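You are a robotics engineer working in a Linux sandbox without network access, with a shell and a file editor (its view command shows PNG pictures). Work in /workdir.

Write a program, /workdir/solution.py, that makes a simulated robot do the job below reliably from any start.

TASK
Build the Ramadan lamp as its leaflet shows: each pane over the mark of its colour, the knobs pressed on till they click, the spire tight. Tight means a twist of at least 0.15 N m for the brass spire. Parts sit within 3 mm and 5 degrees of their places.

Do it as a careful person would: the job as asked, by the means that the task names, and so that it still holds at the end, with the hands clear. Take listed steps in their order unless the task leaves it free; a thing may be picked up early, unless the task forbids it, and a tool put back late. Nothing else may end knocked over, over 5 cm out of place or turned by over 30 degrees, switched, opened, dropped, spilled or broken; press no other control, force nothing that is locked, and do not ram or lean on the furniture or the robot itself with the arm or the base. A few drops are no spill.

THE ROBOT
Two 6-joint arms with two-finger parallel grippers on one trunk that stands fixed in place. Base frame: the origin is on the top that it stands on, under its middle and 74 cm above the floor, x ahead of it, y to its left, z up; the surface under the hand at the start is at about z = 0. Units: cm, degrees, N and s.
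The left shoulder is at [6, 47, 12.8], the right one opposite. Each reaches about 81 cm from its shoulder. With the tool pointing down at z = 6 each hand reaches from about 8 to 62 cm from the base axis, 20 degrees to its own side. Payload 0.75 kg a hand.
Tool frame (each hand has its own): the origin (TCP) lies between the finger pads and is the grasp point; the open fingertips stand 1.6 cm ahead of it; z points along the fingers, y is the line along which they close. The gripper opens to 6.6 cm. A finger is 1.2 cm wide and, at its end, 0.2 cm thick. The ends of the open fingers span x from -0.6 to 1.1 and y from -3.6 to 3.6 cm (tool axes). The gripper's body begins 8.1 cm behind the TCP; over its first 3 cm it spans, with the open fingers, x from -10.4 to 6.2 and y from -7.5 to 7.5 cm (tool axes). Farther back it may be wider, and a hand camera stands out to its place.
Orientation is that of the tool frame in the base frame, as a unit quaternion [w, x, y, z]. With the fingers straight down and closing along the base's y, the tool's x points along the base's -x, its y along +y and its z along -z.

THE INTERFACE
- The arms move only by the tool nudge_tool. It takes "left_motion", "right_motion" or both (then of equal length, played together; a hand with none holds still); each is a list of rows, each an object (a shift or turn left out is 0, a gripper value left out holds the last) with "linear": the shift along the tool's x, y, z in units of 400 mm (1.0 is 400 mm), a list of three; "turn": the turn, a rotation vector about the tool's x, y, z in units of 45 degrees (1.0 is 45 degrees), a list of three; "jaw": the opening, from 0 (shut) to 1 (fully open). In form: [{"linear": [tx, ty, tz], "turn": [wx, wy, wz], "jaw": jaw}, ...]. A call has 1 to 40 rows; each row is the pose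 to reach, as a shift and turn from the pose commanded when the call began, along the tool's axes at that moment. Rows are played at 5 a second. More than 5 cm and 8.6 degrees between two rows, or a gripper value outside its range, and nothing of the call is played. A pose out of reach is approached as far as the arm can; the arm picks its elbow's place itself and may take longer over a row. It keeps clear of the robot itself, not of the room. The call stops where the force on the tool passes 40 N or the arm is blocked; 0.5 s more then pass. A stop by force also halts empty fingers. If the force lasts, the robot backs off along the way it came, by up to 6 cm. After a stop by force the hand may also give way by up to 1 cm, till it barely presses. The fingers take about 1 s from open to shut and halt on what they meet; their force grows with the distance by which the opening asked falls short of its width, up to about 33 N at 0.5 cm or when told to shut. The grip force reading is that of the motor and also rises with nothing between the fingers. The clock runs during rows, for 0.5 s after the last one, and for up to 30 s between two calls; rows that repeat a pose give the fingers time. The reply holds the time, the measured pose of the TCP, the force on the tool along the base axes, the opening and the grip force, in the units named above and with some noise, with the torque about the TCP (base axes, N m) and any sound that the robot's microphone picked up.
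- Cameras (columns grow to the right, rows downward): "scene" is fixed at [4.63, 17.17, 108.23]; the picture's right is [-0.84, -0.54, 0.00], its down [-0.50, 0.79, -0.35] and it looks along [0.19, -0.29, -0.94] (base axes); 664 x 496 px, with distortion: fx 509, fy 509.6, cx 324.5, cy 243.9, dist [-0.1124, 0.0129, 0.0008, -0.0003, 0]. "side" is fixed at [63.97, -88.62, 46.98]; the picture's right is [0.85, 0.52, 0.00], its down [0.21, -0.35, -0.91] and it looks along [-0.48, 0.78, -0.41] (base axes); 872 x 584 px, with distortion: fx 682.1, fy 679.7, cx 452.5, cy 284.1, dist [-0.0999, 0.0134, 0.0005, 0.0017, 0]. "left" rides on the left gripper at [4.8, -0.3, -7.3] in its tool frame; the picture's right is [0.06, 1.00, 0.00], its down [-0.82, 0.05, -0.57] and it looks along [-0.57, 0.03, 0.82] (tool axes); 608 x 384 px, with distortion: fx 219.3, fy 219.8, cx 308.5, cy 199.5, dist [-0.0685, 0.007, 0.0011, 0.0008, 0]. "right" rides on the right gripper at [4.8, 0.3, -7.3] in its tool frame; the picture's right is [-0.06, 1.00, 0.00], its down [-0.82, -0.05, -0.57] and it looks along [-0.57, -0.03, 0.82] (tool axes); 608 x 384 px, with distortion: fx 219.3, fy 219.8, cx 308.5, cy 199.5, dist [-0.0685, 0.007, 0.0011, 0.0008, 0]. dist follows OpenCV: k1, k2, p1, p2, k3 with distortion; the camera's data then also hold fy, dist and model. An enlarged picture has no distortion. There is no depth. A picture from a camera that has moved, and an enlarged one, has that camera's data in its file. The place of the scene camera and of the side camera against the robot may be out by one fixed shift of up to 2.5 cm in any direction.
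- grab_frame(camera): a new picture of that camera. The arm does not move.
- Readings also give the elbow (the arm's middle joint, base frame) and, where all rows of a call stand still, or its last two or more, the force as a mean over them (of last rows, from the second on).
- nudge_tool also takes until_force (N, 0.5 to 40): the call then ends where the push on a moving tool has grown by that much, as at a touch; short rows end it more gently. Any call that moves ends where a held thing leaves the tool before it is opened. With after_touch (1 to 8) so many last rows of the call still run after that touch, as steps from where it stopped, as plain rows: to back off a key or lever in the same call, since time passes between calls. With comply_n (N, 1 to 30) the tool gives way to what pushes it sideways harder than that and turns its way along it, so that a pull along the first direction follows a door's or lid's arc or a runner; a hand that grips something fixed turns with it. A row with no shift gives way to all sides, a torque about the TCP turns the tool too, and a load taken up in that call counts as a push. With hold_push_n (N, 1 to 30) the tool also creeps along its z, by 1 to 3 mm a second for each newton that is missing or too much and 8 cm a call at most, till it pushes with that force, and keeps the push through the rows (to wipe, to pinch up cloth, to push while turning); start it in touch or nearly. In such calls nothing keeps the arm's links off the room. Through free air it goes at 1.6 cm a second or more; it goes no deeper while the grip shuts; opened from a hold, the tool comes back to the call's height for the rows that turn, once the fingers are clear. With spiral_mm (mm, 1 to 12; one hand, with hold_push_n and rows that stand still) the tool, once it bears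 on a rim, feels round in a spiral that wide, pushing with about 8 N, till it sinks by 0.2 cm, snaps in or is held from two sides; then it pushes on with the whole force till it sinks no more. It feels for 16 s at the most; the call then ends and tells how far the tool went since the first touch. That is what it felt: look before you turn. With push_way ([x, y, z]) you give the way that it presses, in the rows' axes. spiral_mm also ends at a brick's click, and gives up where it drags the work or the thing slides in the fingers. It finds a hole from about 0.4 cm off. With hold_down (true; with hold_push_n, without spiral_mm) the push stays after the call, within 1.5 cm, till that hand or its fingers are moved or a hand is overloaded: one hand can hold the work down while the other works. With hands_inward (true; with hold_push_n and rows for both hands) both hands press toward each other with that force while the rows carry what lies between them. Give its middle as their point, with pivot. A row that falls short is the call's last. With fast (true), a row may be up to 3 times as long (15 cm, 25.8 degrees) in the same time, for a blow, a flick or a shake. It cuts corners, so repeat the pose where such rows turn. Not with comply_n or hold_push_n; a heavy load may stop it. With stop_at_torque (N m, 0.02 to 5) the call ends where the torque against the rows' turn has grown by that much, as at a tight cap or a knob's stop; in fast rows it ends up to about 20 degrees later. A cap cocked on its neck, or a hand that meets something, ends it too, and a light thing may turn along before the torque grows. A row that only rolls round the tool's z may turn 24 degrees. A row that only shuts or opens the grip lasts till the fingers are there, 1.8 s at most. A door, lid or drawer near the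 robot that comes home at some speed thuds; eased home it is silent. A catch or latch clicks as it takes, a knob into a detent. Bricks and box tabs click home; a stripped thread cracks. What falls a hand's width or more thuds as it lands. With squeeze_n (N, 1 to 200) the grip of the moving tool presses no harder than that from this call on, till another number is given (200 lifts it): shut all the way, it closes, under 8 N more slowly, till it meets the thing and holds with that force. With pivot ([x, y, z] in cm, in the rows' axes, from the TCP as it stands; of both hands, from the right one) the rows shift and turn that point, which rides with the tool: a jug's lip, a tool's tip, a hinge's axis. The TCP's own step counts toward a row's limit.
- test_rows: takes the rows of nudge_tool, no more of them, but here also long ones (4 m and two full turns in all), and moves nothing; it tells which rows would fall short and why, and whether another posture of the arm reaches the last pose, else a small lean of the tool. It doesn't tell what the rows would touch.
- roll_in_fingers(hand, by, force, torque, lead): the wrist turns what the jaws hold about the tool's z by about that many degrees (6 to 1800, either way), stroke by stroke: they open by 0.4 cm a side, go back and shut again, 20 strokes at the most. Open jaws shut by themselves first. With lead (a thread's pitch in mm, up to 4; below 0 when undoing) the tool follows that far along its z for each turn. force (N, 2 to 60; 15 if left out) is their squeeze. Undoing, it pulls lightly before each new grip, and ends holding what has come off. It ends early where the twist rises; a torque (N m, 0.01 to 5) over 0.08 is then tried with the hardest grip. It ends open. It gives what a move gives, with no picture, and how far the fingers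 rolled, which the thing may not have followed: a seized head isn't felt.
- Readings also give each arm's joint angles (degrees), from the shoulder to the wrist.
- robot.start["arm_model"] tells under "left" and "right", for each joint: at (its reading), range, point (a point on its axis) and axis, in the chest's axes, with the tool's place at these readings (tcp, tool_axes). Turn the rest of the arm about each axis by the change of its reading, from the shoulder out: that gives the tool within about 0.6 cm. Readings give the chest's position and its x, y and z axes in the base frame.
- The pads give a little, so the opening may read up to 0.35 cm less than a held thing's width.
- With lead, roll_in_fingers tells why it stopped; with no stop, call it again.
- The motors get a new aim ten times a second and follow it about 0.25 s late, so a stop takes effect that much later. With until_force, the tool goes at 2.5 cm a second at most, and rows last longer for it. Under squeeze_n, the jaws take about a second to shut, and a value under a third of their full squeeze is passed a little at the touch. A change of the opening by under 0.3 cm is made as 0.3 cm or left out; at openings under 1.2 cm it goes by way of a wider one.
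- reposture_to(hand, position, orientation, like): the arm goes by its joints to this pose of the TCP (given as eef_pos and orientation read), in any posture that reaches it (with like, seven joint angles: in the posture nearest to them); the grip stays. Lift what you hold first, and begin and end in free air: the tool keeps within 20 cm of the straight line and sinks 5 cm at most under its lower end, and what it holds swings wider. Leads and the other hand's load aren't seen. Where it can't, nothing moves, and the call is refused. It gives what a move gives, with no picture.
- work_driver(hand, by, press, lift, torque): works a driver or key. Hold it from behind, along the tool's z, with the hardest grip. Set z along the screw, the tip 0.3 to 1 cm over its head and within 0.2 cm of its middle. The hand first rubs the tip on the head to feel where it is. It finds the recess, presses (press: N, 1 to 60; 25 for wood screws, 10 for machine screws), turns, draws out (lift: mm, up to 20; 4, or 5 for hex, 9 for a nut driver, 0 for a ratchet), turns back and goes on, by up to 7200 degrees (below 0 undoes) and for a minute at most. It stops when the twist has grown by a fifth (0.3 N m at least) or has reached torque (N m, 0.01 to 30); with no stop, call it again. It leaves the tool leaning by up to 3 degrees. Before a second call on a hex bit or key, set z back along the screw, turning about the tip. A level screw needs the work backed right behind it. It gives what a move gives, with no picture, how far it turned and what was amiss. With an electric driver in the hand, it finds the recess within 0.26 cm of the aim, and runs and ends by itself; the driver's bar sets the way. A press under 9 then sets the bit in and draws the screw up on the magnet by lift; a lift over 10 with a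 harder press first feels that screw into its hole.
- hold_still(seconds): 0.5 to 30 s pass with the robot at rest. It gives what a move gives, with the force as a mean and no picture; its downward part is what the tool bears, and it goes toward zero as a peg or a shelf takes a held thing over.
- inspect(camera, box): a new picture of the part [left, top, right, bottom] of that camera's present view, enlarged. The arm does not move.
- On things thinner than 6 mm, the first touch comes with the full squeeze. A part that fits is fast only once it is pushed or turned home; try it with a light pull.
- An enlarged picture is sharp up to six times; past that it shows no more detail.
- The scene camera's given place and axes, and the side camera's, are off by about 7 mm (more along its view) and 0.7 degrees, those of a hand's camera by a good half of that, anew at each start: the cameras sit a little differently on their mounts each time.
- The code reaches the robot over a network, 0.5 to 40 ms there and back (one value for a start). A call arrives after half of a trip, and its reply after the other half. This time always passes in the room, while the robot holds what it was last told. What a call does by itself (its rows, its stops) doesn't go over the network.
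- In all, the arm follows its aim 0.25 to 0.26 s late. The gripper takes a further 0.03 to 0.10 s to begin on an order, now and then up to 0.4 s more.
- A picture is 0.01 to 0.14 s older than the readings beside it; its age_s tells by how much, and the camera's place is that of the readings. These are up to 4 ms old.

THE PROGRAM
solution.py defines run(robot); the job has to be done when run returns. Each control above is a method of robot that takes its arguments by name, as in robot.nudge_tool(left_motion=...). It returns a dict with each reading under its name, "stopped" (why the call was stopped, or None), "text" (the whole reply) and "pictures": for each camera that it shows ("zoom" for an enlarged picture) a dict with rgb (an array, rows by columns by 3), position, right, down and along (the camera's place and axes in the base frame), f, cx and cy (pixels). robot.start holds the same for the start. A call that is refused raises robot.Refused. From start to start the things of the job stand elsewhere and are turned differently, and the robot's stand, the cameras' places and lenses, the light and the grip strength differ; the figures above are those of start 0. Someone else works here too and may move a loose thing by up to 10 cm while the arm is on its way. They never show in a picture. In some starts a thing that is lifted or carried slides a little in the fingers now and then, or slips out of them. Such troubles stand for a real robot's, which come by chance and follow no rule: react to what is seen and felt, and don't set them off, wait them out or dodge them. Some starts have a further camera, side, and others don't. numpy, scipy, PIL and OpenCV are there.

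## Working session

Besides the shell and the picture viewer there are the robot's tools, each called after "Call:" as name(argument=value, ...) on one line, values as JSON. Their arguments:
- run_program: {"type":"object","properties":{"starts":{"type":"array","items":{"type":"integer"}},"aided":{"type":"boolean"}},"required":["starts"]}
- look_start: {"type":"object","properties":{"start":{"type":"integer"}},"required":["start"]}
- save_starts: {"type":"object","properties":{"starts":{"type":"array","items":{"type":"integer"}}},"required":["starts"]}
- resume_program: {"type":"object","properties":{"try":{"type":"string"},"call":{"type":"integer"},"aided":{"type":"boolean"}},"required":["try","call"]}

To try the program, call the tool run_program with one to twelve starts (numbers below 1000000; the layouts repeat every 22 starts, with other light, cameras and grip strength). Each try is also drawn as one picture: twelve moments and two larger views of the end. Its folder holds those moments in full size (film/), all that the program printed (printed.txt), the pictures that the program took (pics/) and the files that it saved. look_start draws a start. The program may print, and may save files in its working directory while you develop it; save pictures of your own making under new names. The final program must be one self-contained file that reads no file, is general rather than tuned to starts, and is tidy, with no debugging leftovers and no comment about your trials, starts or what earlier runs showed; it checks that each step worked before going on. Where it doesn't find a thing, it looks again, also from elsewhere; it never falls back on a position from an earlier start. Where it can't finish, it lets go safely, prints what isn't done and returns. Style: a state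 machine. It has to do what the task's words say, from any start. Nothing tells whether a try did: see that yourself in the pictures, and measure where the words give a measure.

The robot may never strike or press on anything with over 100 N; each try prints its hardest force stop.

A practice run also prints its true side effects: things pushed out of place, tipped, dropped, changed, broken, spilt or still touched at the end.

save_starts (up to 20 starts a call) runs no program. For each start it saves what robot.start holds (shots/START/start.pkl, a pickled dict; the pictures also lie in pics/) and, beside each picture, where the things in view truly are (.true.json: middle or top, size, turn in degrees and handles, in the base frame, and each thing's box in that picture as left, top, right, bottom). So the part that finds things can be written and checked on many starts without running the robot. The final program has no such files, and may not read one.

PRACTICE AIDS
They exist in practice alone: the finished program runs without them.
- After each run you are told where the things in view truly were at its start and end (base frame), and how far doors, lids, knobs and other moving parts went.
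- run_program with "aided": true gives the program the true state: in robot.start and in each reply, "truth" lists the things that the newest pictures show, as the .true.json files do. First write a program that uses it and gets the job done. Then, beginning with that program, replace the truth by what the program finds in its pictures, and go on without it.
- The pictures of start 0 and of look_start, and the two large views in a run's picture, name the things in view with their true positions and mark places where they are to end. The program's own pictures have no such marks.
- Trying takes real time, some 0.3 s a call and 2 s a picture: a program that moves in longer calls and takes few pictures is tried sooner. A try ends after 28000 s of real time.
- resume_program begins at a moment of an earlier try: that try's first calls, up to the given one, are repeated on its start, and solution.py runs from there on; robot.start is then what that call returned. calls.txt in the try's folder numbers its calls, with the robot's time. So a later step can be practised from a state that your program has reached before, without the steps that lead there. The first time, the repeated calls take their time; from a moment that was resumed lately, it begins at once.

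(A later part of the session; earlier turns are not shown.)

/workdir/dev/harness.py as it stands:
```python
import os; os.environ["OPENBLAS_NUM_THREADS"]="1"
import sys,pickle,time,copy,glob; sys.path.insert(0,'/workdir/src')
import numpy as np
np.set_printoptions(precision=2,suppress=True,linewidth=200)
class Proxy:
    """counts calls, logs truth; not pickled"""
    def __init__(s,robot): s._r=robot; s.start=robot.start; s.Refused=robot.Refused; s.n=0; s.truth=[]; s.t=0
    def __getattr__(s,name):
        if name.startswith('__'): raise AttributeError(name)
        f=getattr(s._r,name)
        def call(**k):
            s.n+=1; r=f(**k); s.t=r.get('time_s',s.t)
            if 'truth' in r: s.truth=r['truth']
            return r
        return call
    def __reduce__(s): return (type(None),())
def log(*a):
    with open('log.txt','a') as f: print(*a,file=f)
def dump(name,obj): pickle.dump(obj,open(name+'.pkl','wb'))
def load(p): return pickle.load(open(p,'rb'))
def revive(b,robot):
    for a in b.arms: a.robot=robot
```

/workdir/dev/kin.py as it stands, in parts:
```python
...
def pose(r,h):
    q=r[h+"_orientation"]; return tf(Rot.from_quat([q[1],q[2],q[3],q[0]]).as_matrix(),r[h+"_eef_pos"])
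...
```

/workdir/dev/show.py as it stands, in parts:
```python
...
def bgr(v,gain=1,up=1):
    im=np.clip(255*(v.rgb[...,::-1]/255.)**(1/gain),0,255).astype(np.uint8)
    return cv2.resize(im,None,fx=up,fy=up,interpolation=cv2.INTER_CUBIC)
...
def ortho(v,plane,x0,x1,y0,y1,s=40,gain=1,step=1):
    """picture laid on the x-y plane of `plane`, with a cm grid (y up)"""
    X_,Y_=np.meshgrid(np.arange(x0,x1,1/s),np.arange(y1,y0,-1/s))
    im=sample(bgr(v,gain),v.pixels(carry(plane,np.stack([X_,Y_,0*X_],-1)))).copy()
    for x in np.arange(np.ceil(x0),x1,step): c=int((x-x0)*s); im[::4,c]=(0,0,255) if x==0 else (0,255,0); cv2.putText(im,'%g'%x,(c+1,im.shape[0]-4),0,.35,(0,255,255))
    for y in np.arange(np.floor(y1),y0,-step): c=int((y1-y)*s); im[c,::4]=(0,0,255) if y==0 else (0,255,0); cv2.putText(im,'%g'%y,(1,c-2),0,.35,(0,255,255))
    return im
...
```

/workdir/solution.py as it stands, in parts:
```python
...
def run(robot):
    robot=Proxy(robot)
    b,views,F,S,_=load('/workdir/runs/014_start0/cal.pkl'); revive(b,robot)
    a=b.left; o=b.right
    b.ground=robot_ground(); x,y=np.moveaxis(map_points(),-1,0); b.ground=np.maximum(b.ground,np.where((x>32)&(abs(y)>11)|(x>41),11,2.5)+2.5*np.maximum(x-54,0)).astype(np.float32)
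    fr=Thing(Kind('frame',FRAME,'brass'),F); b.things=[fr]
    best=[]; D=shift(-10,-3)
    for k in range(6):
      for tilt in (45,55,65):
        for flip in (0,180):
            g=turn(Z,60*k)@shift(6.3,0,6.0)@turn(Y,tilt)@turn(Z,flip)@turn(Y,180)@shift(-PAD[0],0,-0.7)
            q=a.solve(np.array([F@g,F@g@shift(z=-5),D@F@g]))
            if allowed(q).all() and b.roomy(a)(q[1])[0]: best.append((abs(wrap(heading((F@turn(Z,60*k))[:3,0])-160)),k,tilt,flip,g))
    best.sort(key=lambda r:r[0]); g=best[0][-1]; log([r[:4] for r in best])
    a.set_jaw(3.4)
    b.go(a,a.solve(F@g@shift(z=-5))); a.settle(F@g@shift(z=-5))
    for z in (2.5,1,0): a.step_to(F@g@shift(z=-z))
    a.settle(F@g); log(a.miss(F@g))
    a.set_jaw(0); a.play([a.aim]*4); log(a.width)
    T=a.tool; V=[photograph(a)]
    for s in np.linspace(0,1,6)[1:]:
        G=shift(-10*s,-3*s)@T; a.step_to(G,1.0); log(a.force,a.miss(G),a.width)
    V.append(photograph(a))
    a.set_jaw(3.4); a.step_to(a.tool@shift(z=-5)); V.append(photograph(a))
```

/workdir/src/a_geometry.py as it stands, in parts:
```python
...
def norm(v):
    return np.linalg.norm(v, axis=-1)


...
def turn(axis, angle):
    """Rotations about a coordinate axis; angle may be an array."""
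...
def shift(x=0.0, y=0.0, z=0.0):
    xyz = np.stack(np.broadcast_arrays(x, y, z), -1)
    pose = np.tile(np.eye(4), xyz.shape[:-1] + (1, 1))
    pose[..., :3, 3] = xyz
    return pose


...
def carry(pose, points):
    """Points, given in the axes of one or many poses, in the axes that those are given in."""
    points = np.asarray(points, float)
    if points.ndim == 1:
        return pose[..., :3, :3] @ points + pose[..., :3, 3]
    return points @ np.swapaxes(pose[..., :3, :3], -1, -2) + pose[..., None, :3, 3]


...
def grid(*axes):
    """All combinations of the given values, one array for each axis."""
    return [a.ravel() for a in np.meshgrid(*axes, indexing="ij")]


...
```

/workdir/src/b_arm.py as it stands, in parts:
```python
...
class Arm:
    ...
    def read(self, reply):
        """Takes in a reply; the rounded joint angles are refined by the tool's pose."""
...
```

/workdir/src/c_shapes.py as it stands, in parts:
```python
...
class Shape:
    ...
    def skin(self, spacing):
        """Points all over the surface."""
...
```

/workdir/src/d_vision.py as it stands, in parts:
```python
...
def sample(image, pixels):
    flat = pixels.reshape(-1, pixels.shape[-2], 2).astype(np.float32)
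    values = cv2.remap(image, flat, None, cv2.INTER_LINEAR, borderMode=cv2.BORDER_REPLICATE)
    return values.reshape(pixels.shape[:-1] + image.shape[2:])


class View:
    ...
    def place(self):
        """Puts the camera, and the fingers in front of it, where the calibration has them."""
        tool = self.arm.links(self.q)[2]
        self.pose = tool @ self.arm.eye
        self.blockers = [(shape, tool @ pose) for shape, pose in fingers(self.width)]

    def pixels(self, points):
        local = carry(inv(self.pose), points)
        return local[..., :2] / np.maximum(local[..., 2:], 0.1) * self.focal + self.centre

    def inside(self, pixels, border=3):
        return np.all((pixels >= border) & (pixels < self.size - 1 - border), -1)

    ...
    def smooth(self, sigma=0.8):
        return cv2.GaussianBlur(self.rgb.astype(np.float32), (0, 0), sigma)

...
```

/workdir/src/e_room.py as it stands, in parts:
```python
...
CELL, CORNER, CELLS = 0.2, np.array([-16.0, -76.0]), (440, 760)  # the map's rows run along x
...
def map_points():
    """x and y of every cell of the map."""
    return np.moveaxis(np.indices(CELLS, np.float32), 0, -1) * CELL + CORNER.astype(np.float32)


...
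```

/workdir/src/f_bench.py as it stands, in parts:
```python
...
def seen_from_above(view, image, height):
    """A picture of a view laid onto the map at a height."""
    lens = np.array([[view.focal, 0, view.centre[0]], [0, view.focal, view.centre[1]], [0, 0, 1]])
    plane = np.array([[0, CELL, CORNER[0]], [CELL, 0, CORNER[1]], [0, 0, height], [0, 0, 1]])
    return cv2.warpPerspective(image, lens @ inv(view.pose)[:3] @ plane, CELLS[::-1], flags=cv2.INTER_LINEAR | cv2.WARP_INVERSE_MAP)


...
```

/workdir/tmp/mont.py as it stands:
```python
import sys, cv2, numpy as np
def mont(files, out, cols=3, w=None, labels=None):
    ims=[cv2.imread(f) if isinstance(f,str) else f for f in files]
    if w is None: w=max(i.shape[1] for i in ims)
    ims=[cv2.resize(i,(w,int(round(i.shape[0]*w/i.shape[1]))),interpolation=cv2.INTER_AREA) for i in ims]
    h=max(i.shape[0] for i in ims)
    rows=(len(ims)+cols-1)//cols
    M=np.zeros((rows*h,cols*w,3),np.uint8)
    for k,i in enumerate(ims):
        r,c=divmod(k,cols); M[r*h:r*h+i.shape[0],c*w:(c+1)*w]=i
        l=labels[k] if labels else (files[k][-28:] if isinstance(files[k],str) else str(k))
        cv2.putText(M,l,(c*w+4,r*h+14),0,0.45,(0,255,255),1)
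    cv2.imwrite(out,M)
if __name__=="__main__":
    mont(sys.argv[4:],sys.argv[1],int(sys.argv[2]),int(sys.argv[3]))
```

View /workdir/tmp/a.png

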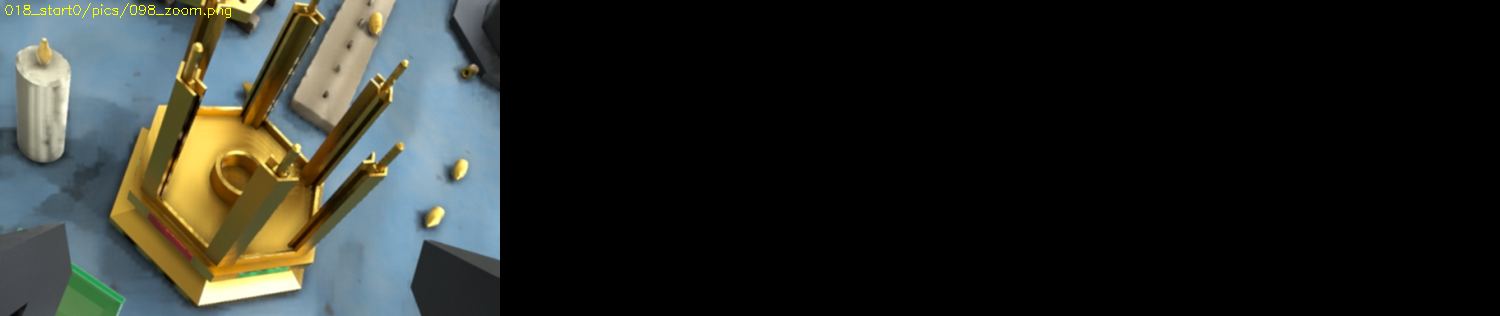

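```bash
cd /workdir; sed -i 's/F@g@shift(z=-5)/F@g@shift(z=-8)/g; s/for z in (2.5,1,0)/for z in (4,2.5,1,0)/; s/for tilt in (45,55,65)/for tilt in (35,45,55,65)/; s/    a.set_jaw(3.4)$/    if robot._r is None: return\n    a.set_jaw(3.4)/; s/a.tool@shift(z=-5)/a.tool@shift(z=-8)/' solution.py
cd tmp; rm -f log.txt; python - <<'E'
import sys; sys.path.insert(0,'/workdir')
import solution, harness
class P:
    _r=None
solution.Proxy=lambda r:P()
solution.run(None)
E
cat log.txt
```

```text
[(np.float64(1.4157662220303848), 2, 35, 180)]
```

Call:
resume_program(try="014_start0", call=77)

```text
start 0: the program crashed; ended at 179 s after 19 calls; force stops 0; side effects: none; picture: runs/019_start0/film.png
truly, at the start (base frame, cm): six-sided frame middle [29.8, 0.2, 7.3], turned -79.0 degrees; battery candle middle [42.9, 3.2, 4.3], turned 54.0 degrees; red pane middle [37.0, 36.1, 5.7], turned -6.0 degrees; green pane middle [35.6, 23.6, 5.7], turned -6.0 degrees; red pane middle [36.6, 32.0, 5.7], turned -6.0 degrees; green pane middle [35.2, 19.4, 5.7], turned -6.0 degrees; red pane middle [36.1, 27.8, 5.7], turned -6.0 degrees; green pane middle [34.7, 15.3, 5.7], turned -6.0 degrees; six-sided collar middle [42.2, -23.7, 1.7], turned -95.0 degrees; brass dome middle [38.5, -50.7, 5.9], turned 92.0 degrees; large blue bead middle [23.2, 35.8, 1.1], turned -105.0 degrees; small white bead middle [18.8, 19.7, 0.8], turned 31.0 degrees; corner knob middle [11.9, -35.8, 0.6], turned 147.0 degrees; corner knob middle [17.6, 4.9, 0.6], turned -168.0 degrees; corner knob middle [10.7, -19.2, 0.6], turned -5.0 degrees; corner knob middle [32.1, -12.6, 0.6], turned -102.0 degrees
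truly, at the end (base frame, cm): six-sided frame middle [26.5, 0.0, 7.3], turned -65.0 degrees; battery candle middle [42.9, 3.2, 4.3], turned 54.0 degrees; red pane middle [37.0, 36.1, 5.7], turned -6.0 degrees; green pane middle [35.6, 23.6, 5.7], turned -6.0 degrees; red pane middle [36.6, 32.0, 5.7], turned -6.0 degrees; green pane middle [35.2, 19.4, 5.7], turned -6.0 degrees; red pane middle [36.1, 27.8, 5.7], turned -6.0 degrees; green pane middle [34.7, 15.3, 5.7], turned -6.0 degrees; six-sided collar middle [42.2, -23.7, 1.7], turned -95.0 degrees; brass dome middle [38.5, -50.7, 5.9], turned 92.0 degrees; large blue bead middle [23.2, 35.8, 1.1], turned -105.0 degrees; small white bead middle [18.8, 19.7, 0.8], turned 31.0 degrees; corner knob middle [11.9, -35.8, 0.6], turned 147.0 degrees; corner knob middle [17.6, 4.9, 0.6], turned -168.0 degrees; corner knob middle [10.7, -19.2, 0.6], turned -5.0 degrees; corner knob middle [32.1, -12.6, 0.6], turned -102.0 degrees
Traceback (most recent call last):
  File "solution.py", line 26, in run
    G=shift(-10*s,-3*s)@T; a.step_to(G,1.0); log(a.force,a.miss(G),a.width)
                           ~~~~~~~~~^^^^^^^
  File "/workdir/src/b_arm.py", line 150, in step_to
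    self.follow(route, stride)
    ~~~~~~~~~~~^^^^^^^^^^^^^^^
  File "/workdir/src/b_arm.py", line 141, in follow
    self.play(np.transpose([np.interp(marks, effort, a) for a in np.transpose(aims)]), opening)
    ~~~~~~~~~^^^^^^^^^^^^^^^^^^^^^^^^^^^^^^^^^^^^^^^^^^^^^^^^^^^^^^^^^^^^^^^^^^^^^^^^^^^^^^^^^^
  File "/workdir/src/b_arm.py", line 124, in play
    raise Setback(f"the {self.side} arm was stopped: {self.reply['stopped'] or 'out of reach'}")
a_geometry.Setback: the left arm was stopped: stopped in row 6 (left hand): the held thing left the tool; the commanded pose is now the measured one
```

```bash
cd /workdir; cat runs/019_start0/log.txt;  python tmp/mont.py tmp/a.png 3 500 $(ls runs/019_start0/pics/*.png | tail -3)
```

```text
[(np.float64(1.4157662220303848), 2, 35, 180)]
[ 0.   -0.06 -0.06]
2.08
[ 4.9  7.4 -0.5] [ 1.97  0.59 -0.01] 2.08
[7.6 8.8 0.3] [ 0.8   0.52 -0.32] 2.08
```

View /workdir/tmp/a.png

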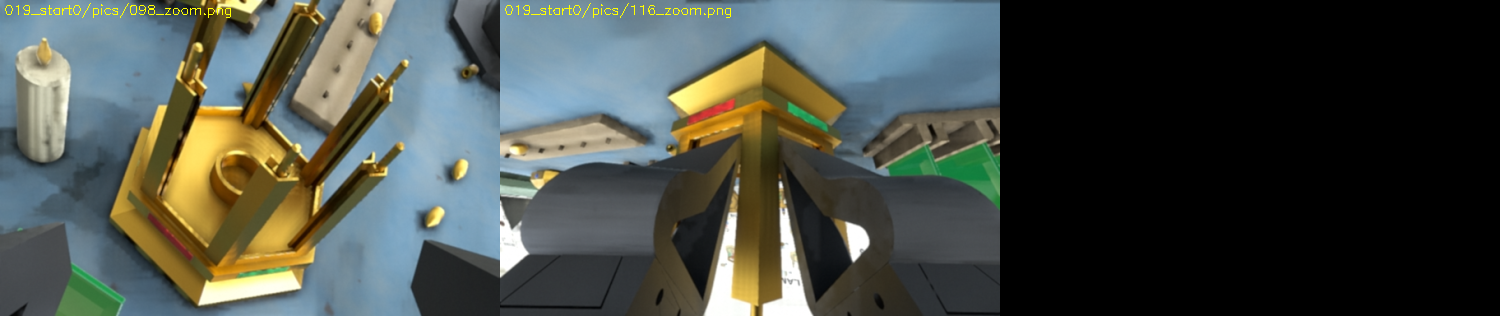

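```bash
cd /workdir
cat > tmp/s1.py <<'E'
import sys; sys.path.insert(0,'/workdir/dev')
from show import *
from f_bench import *
def get(n):
    b,views,F,S,_=load('/workdir/runs/014_start0/cal.pkl' if n==0 else f'/workdir/runs/016_start{n}/cal.pkl')
    for v in views: v.place()
    return b,views,F
def fmask(v):
    m=np.ones(v.size[::-1],np.uint8)
    for s,p in v.blockers:
        l=carry(inv(v.pose)@p,s.skin(0.5)); l=l[l[:,2]>0.5]
        px=l[:,:2]/l[:,2:]*v.focal+v.centre
        cv2.fillConvexPoly(m,cv2.convexHull(px.astype(np.int32)),0)
    return cv2.erode(m,np.ones((9,9),np.uint8))
if __name__=='__main__':
  ims=[]
  for n in range(12):
    b,views,F=get(n); P=map_points(); best=np.full(CELLS,1e9); im=np.zeros(CELLS+(3,),np.uint8); cnt=np.zeros(CELLS)
    for v in views:
        m=seen_from_above(v,fmask(v),0.5)>0
        m&=carry(inv(v.pose),np.dstack([P,0*P[...,0]]))[...,2]>1
        d=norm(P-v.pose[:2,3]); d[~m]=1e9; cnt+=d<40
        w=seen_from_above(v,bgr(v),0.5); im[d<best]=w[d<best]; best=np.minimum(best,d)
    im[::50,::4]=(0,255,255); im[::4,30::50]=(0,255,255)
    c=(cnt>=3).astype(np.uint8); im[cv2.morphologyEx(c,cv2.MORPH_GRADIENT,np.ones((2,2)))>0]=(255,0,255)
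    ims.append(im[::-1,::-1].copy())
  mont(ims,'/workdir/tmp/a.png',3,660)
E
python tmp/s1.py
```

```text
(no output)
```

View /workdir/tmp/a.png

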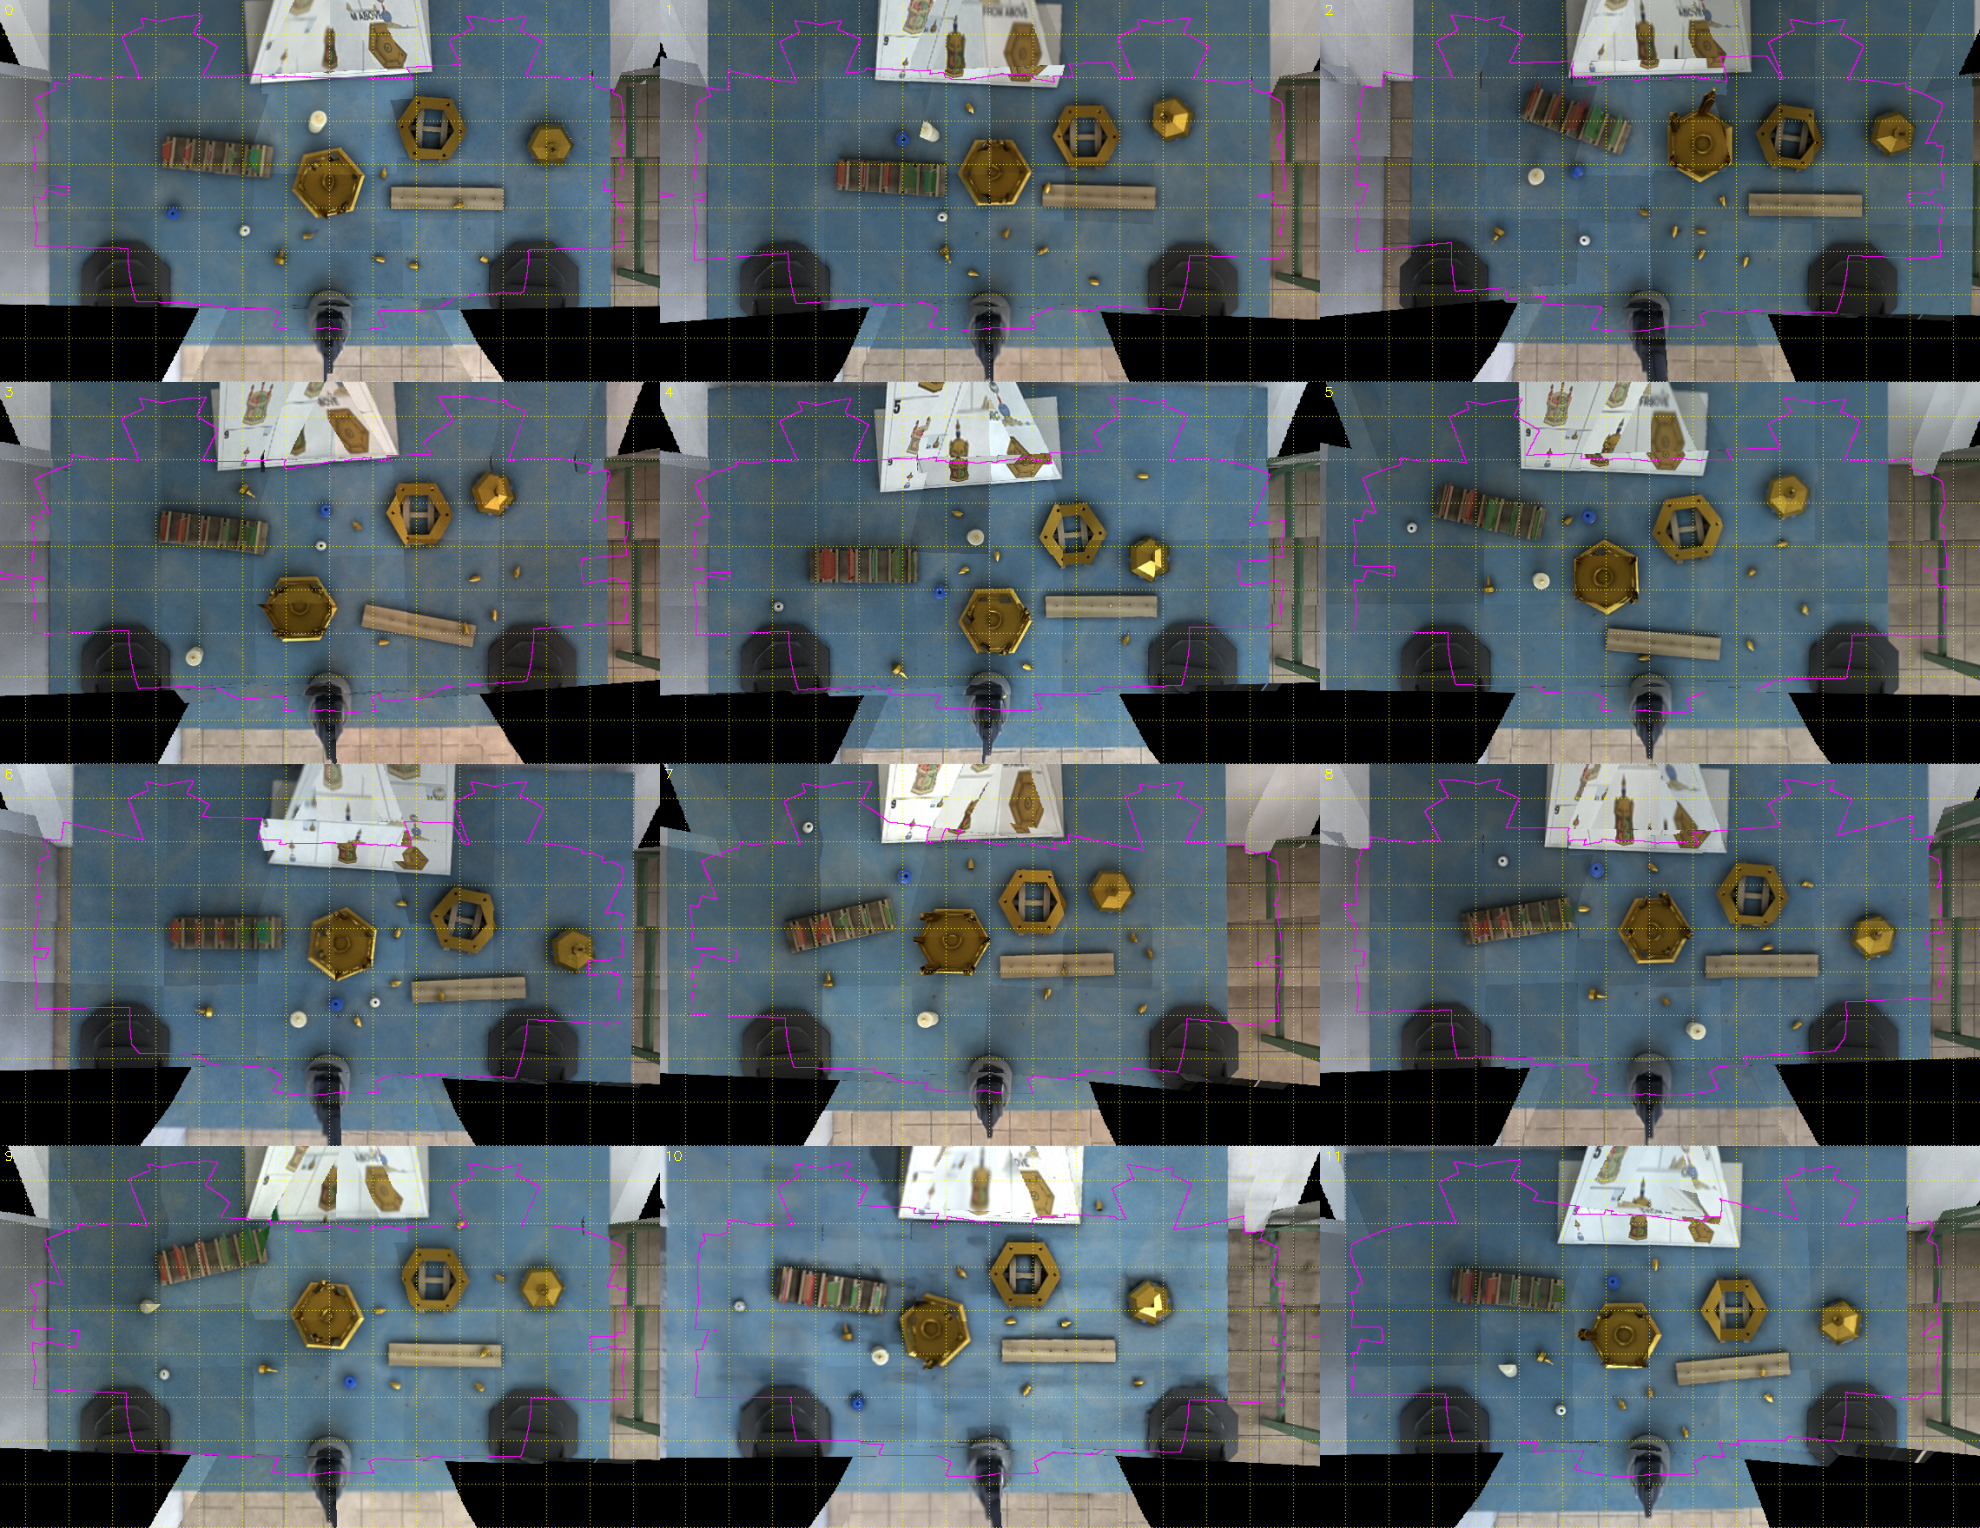

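```bash
cd /workdir; cat > tmp/s2.py <<'E'
from s1 import *
import json
def truth(n):
    T={}
    for f in glob.glob(f'/workdir/shots/{n}/pics/*.true.json'):
        for t in json.load(open(f))['things']: T[(t['name'],*t['centre'])]=t
    return list(T.values())
def chroma(rgb):
    L=np.log(rgb+6); return np.stack([L[...,0]-L[...,1],L[...,2]-L[...,1],L[...,1]],-1)
if __name__=='__main__':
  A={}
  for n in range(12):
    b,views,F=get(n); T=truth(n); off=F[:3,3]-np.r_[[t for t in T if 'frame' in t['name']][0]['centre'][:2],0]
    for v in views:
        C=chroma(v.smooth()); m=fmask(v)
        P=np.stack(grid(np.arange(8,46,1.),np.arange(-52,52,1.),[0.]),-1); px=v.pixels(P); ok=v.inside(px)&(norm(P[:,:2]-v.pose[:2,3])<35); ok[ok]=m[px[ok,1].astype(int),px[ok,0].astype(int)]>0
        c=sample(C,px[ok][None])[0]; ref=np.median(c,0); A.setdefault('ref',[]).append(ref[None]); A.setdefault('table',[]).append((c-ref)[::5])
        for t in T:
            p=np.array(t['centre'])+off
            if 'pane' in t['name']: p[2]=9.3
            if 'collar' in t['name']: p[0]+=5.7
            if 'frame' in t['name']: p[2]=3.6
            if 'dome' in t['name']: p[2]=3
            if 'candle' in t['name']: p[2]=5.5
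            if 'bead' in t['name']: p[2]*=.6
            px=v.pixels(p)
            if v.inside(px) and m[int(px[1]),int(px[0])] and norm(p[:2]-v.pose[:2,3])<25: A.setdefault(t['name'],[]).append(sample(C,px[None,None])[0]-ref)
        if n in(0,1,4,10):
            p=np.array({0:(22.3,-22,1.2),1:(22.5,-25,1.2),4:(16,-25,1.2),10:(20.8,-15,1.2)}[n])+(1.2,0,0); px=v.pixels(p)
            if v.inside(px) and m[int(px[1]),int(px[0])] and norm(p[:2]-v.pose[:2,3])<25: A.setdefault('wood',[]).append(sample(C,px[None,None])[0]-ref)
  for k,a in A.items():
    a=np.vstack(a); print('%-18s'%k,len(a),*np.percentile(a,[3,15,50,85,97],axis=0).T)
E
cd tmp; python s2.py; python - <<'E'
from s1 import *
G=load('/workdir/runs/015_start0/geo.pkl'); print(type(G), [ (type(g), len(g) if hasattr(g,'__len__') else '') for g in G] if not isinstance(G,dict) else {k:len(v) for k,v in G.items()})
E
```

```text
ref                216 [-0.27 -0.26 -0.23 -0.2  -0.15] [0.07 0.08 0.11 0.13 0.15] [4.38 4.52 4.64 4.77 4.92]
table              56858 [-0.09 -0.06 -0.    0.33  0.55] [-1.18 -0.38  0.    0.04  0.06] [-0.83 -0.31 -0.    0.11  0.27]
red pane           135 [0.6  0.68 1.01 1.5  1.91] [-0.5  -0.43 -0.28 -0.06 -0.  ] [-1.54 -1.17 -0.7  -0.36 -0.17]
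large blue bead    50 [-0.59 -0.32 -0.22 -0.12 -0.06] [0.39 0.46 0.53 0.61 0.74] [-1.04 -0.56 -0.21 -0.11  0.01]
green pane         149 [-1.26 -1.03 -0.43 -0.11 -0.03] [-0.93 -0.83 -0.61 -0.37 -0.24] [-0.36 -0.25 -0.16 -0.03  0.1 ]
small white bead   49 [0.18 0.2  0.21 0.23 0.24] [-0.18 -0.15 -0.13 -0.11 -0.09] [-0.46  0.01  0.53  0.69  0.75]
corner knob        210 [0.33 0.38 0.42 0.46 0.49] [-1.12 -1.06 -0.94 -0.83 -0.71] [-0.23 -0.07  0.18  0.46  0.64]
six-sided frame    70 [0.44 0.48 0.52 0.54 0.56] [-1.42 -1.3  -1.21 -1.08 -0.95] [-0.65 -0.47 -0.34 -0.24  0.07]
battery candle     49 [0.23 0.24 0.26 0.3  0.36] [-0.58 -0.36 -0.27 -0.25 -0.24] [0.37 0.52 0.62 0.69 0.72]
six-sided collar   39 [0.43 0.44 0.46 0.49 0.5 ] [-1.2  -1.15 -1.11 -1.06 -1.05] [-0.22 -0.16  0.05  0.25  0.32]
brass dome         43 [0.32 0.35 0.45 0.53 0.59] [-1.65 -1.33 -1.04 -0.83 -0.76] [-0.76 -0.45 -0.07  0.61  0.7 ]
wood               20 [-0.04 -0.02  0.06  0.19  0.21] [-0.19 -0.16 -0.04  0.03  0.04] [-0.32 -0.28 -0.18 -0.12 -0.02]
<class 'dict'> {'spire': 5, 'rack': 5, 'white': 3, 'blue': 3, 'candle': 3, 'dome': 6, 'board': 4, 'collar': 4, 'knob': 4, 'grip': 8, 'own': 4}
```

```bash
cd /workdir/tmp; python - <<'E'
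from s2 import *
G=load('/workdir/runs/015_start0/geo.pkl')
ims=[bgr(v) for v in G['board'][:3]]+[bgr(v) for v in G['rack'][:3]]
mont(ims,'a.png',3,520)
b,views,F=get(0)
o=[]
for v in sorted(views,key=lambda v:norm(v.pose[:2,3]-(22,-27)))[:1]+G['board'][:2]:
    o.append(ortho(v,shift(22.3,-27,1.2)@turn(Z,90),-15,15,-4,4,40))
    c=sample(chroma(v.smooth()),v.pixels(np.array([[21,-20,1.2],[21,-25,1.2],[23.5,-35,1.2],[17,-25,0]]))[None])[0]; print(c.ravel())
mont(o,'b.png',1,1200)
E
```

```text
[-0.25  0.16  4.8  -0.23  0.14  4.76 -0.16  0.07  4.47 -0.23  0.13  4.81]
[-0.23  0.13  4.95 -0.23  0.12  4.95  0.07 -0.16  5.07 -0.23  0.11  4.95]
[-0.24  0.13  4.59 -0.24  0.12  4.65  0.09 -0.19  4.81 -0.23  0.14  4.79]
```

View /workdir/tmp/a.png

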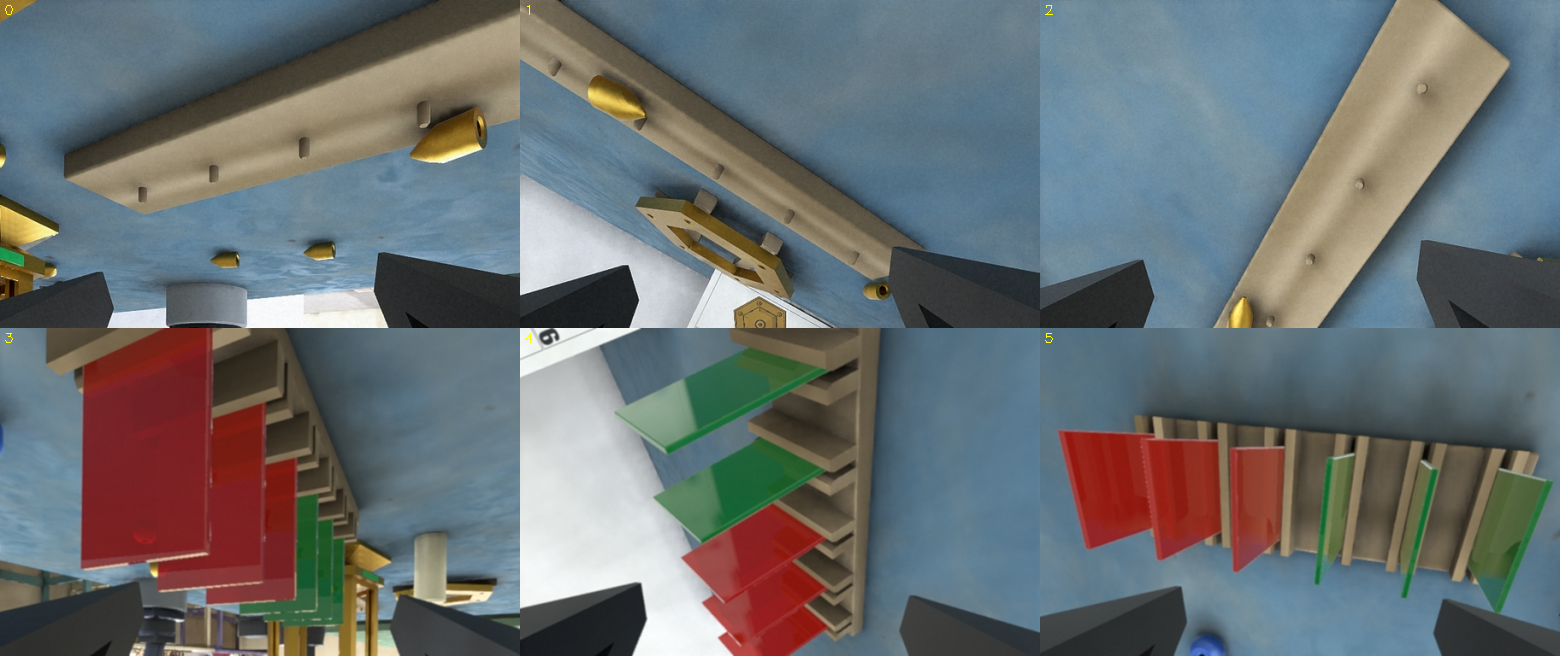

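View /workdir/tmp/b.png

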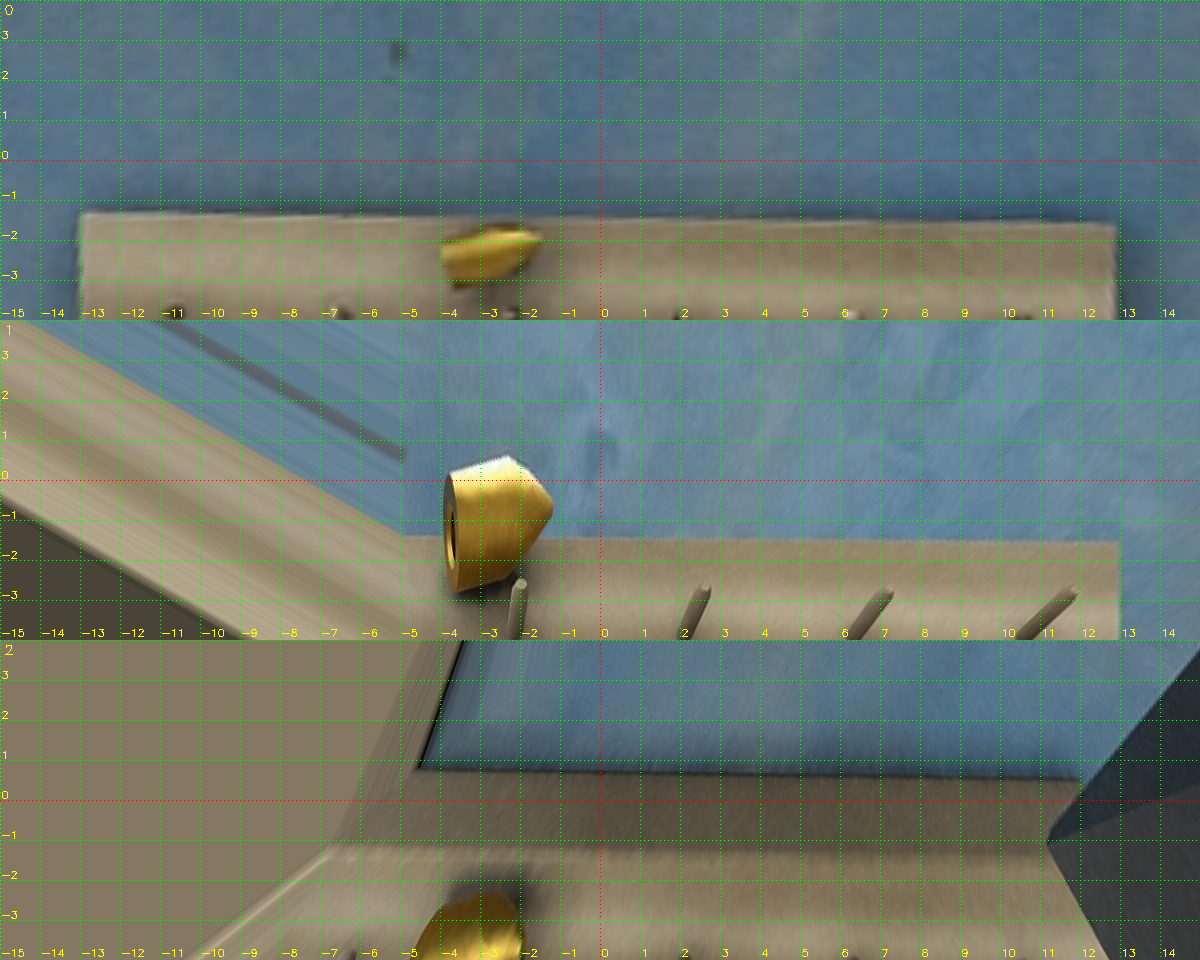

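```bash
cd /workdir/tmp
python - <<'E'
from s2 import *
b,views,F=get(0)
vs=sorted(views,key=lambda v:norm(v.pose[:2,3]-(36,0)))[:3]
o=[]
for sl in (40,48,56):
    a=[ortho(v,shift(52.5,0,0)@turn(Y,-sl)@turn(Z,-90),-22,22,-2,30,9,step=5) for v in vs[:2]+[sorted(views,key=lambda v:norm(v.pose[:2,3]-(14,0)))[0]]]
    o+=a
mont(o,'a.png',3,396)
print(open('/workdir/tmp/g4.py').read()[:1500])
E
```

```text
import sys; sys.path.insert(0,'/workdir/dev')
from show import *
from f_bench import *
import d_vision
G=load('runs/015_start0/geo.pkl')
def geofit(name,build,p,pose,views,col,spread,fixed=(),ims=None,reaches=(.25,.15,.1,.08,.06,.06)):
    S=build(p); keys=[k for k in p if k not in fixed]; p=dict(p); p0=dict(p)
    if col: pose,sc=match_outline(S,col,pose,views,np.array(spread),shift(*carry(pose,S.middle)))
    pose,ag=match_edges(S,pose,views,np.array(spread)*.5,shift(*carry(pose,S.middle)))
    n=len(keys); off=np.zeros((len(views),3))
    for reach in reaches:
        S=build(p); dC=[(build({**p,k:p[k]+1e-3}).corners-S.corners)/1e-3 for k in keys]; A=[];b=[];W=[]
        for i,v in enumerate(views):
            P=shift(*off[i])@pose; sc=v.scale(carry(P,S.middle)); pts,nr=v.edges(S,P,(),3)
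            if not len(pts): continue
            a,c=S.corners[S.edges[:,0]],S.corners[S.edges[:,1]]; t=np.clip(((pts[:,None]-a)*(c-a)).sum(-1)/(((c-a)**2).sum(-1)+1e-12),0,1)
            e=norm(a+(c-a)*t[...,None]-pts[:,None]).argmin(1); t=t[np.arange(len(e)),e][:,None]
            px=v.pixels(carry(P,pts)); o,s=v.nearest_edges(px,nr,max(2,reach*sc)); J=np.zeros((len(pts),n+6+3*len(views)))
            d=lambda w:((v.pixels(w)-px)*nr).sum(1)/1e-3/sc
            for k in range(n): J[:,k]=d(carry(P,pts+1e-3*(dC[k][S.edges[e,0]]*(1-t)+dC[k][S.edges[e,1]]*t)))
            for k in range(6): J[:,n+k]=d(carry(P@motion(np.eye(6)[k]*1e-3),pts))
            for k in range(3): J[:,n+6+3*i+k]=d(ca
```

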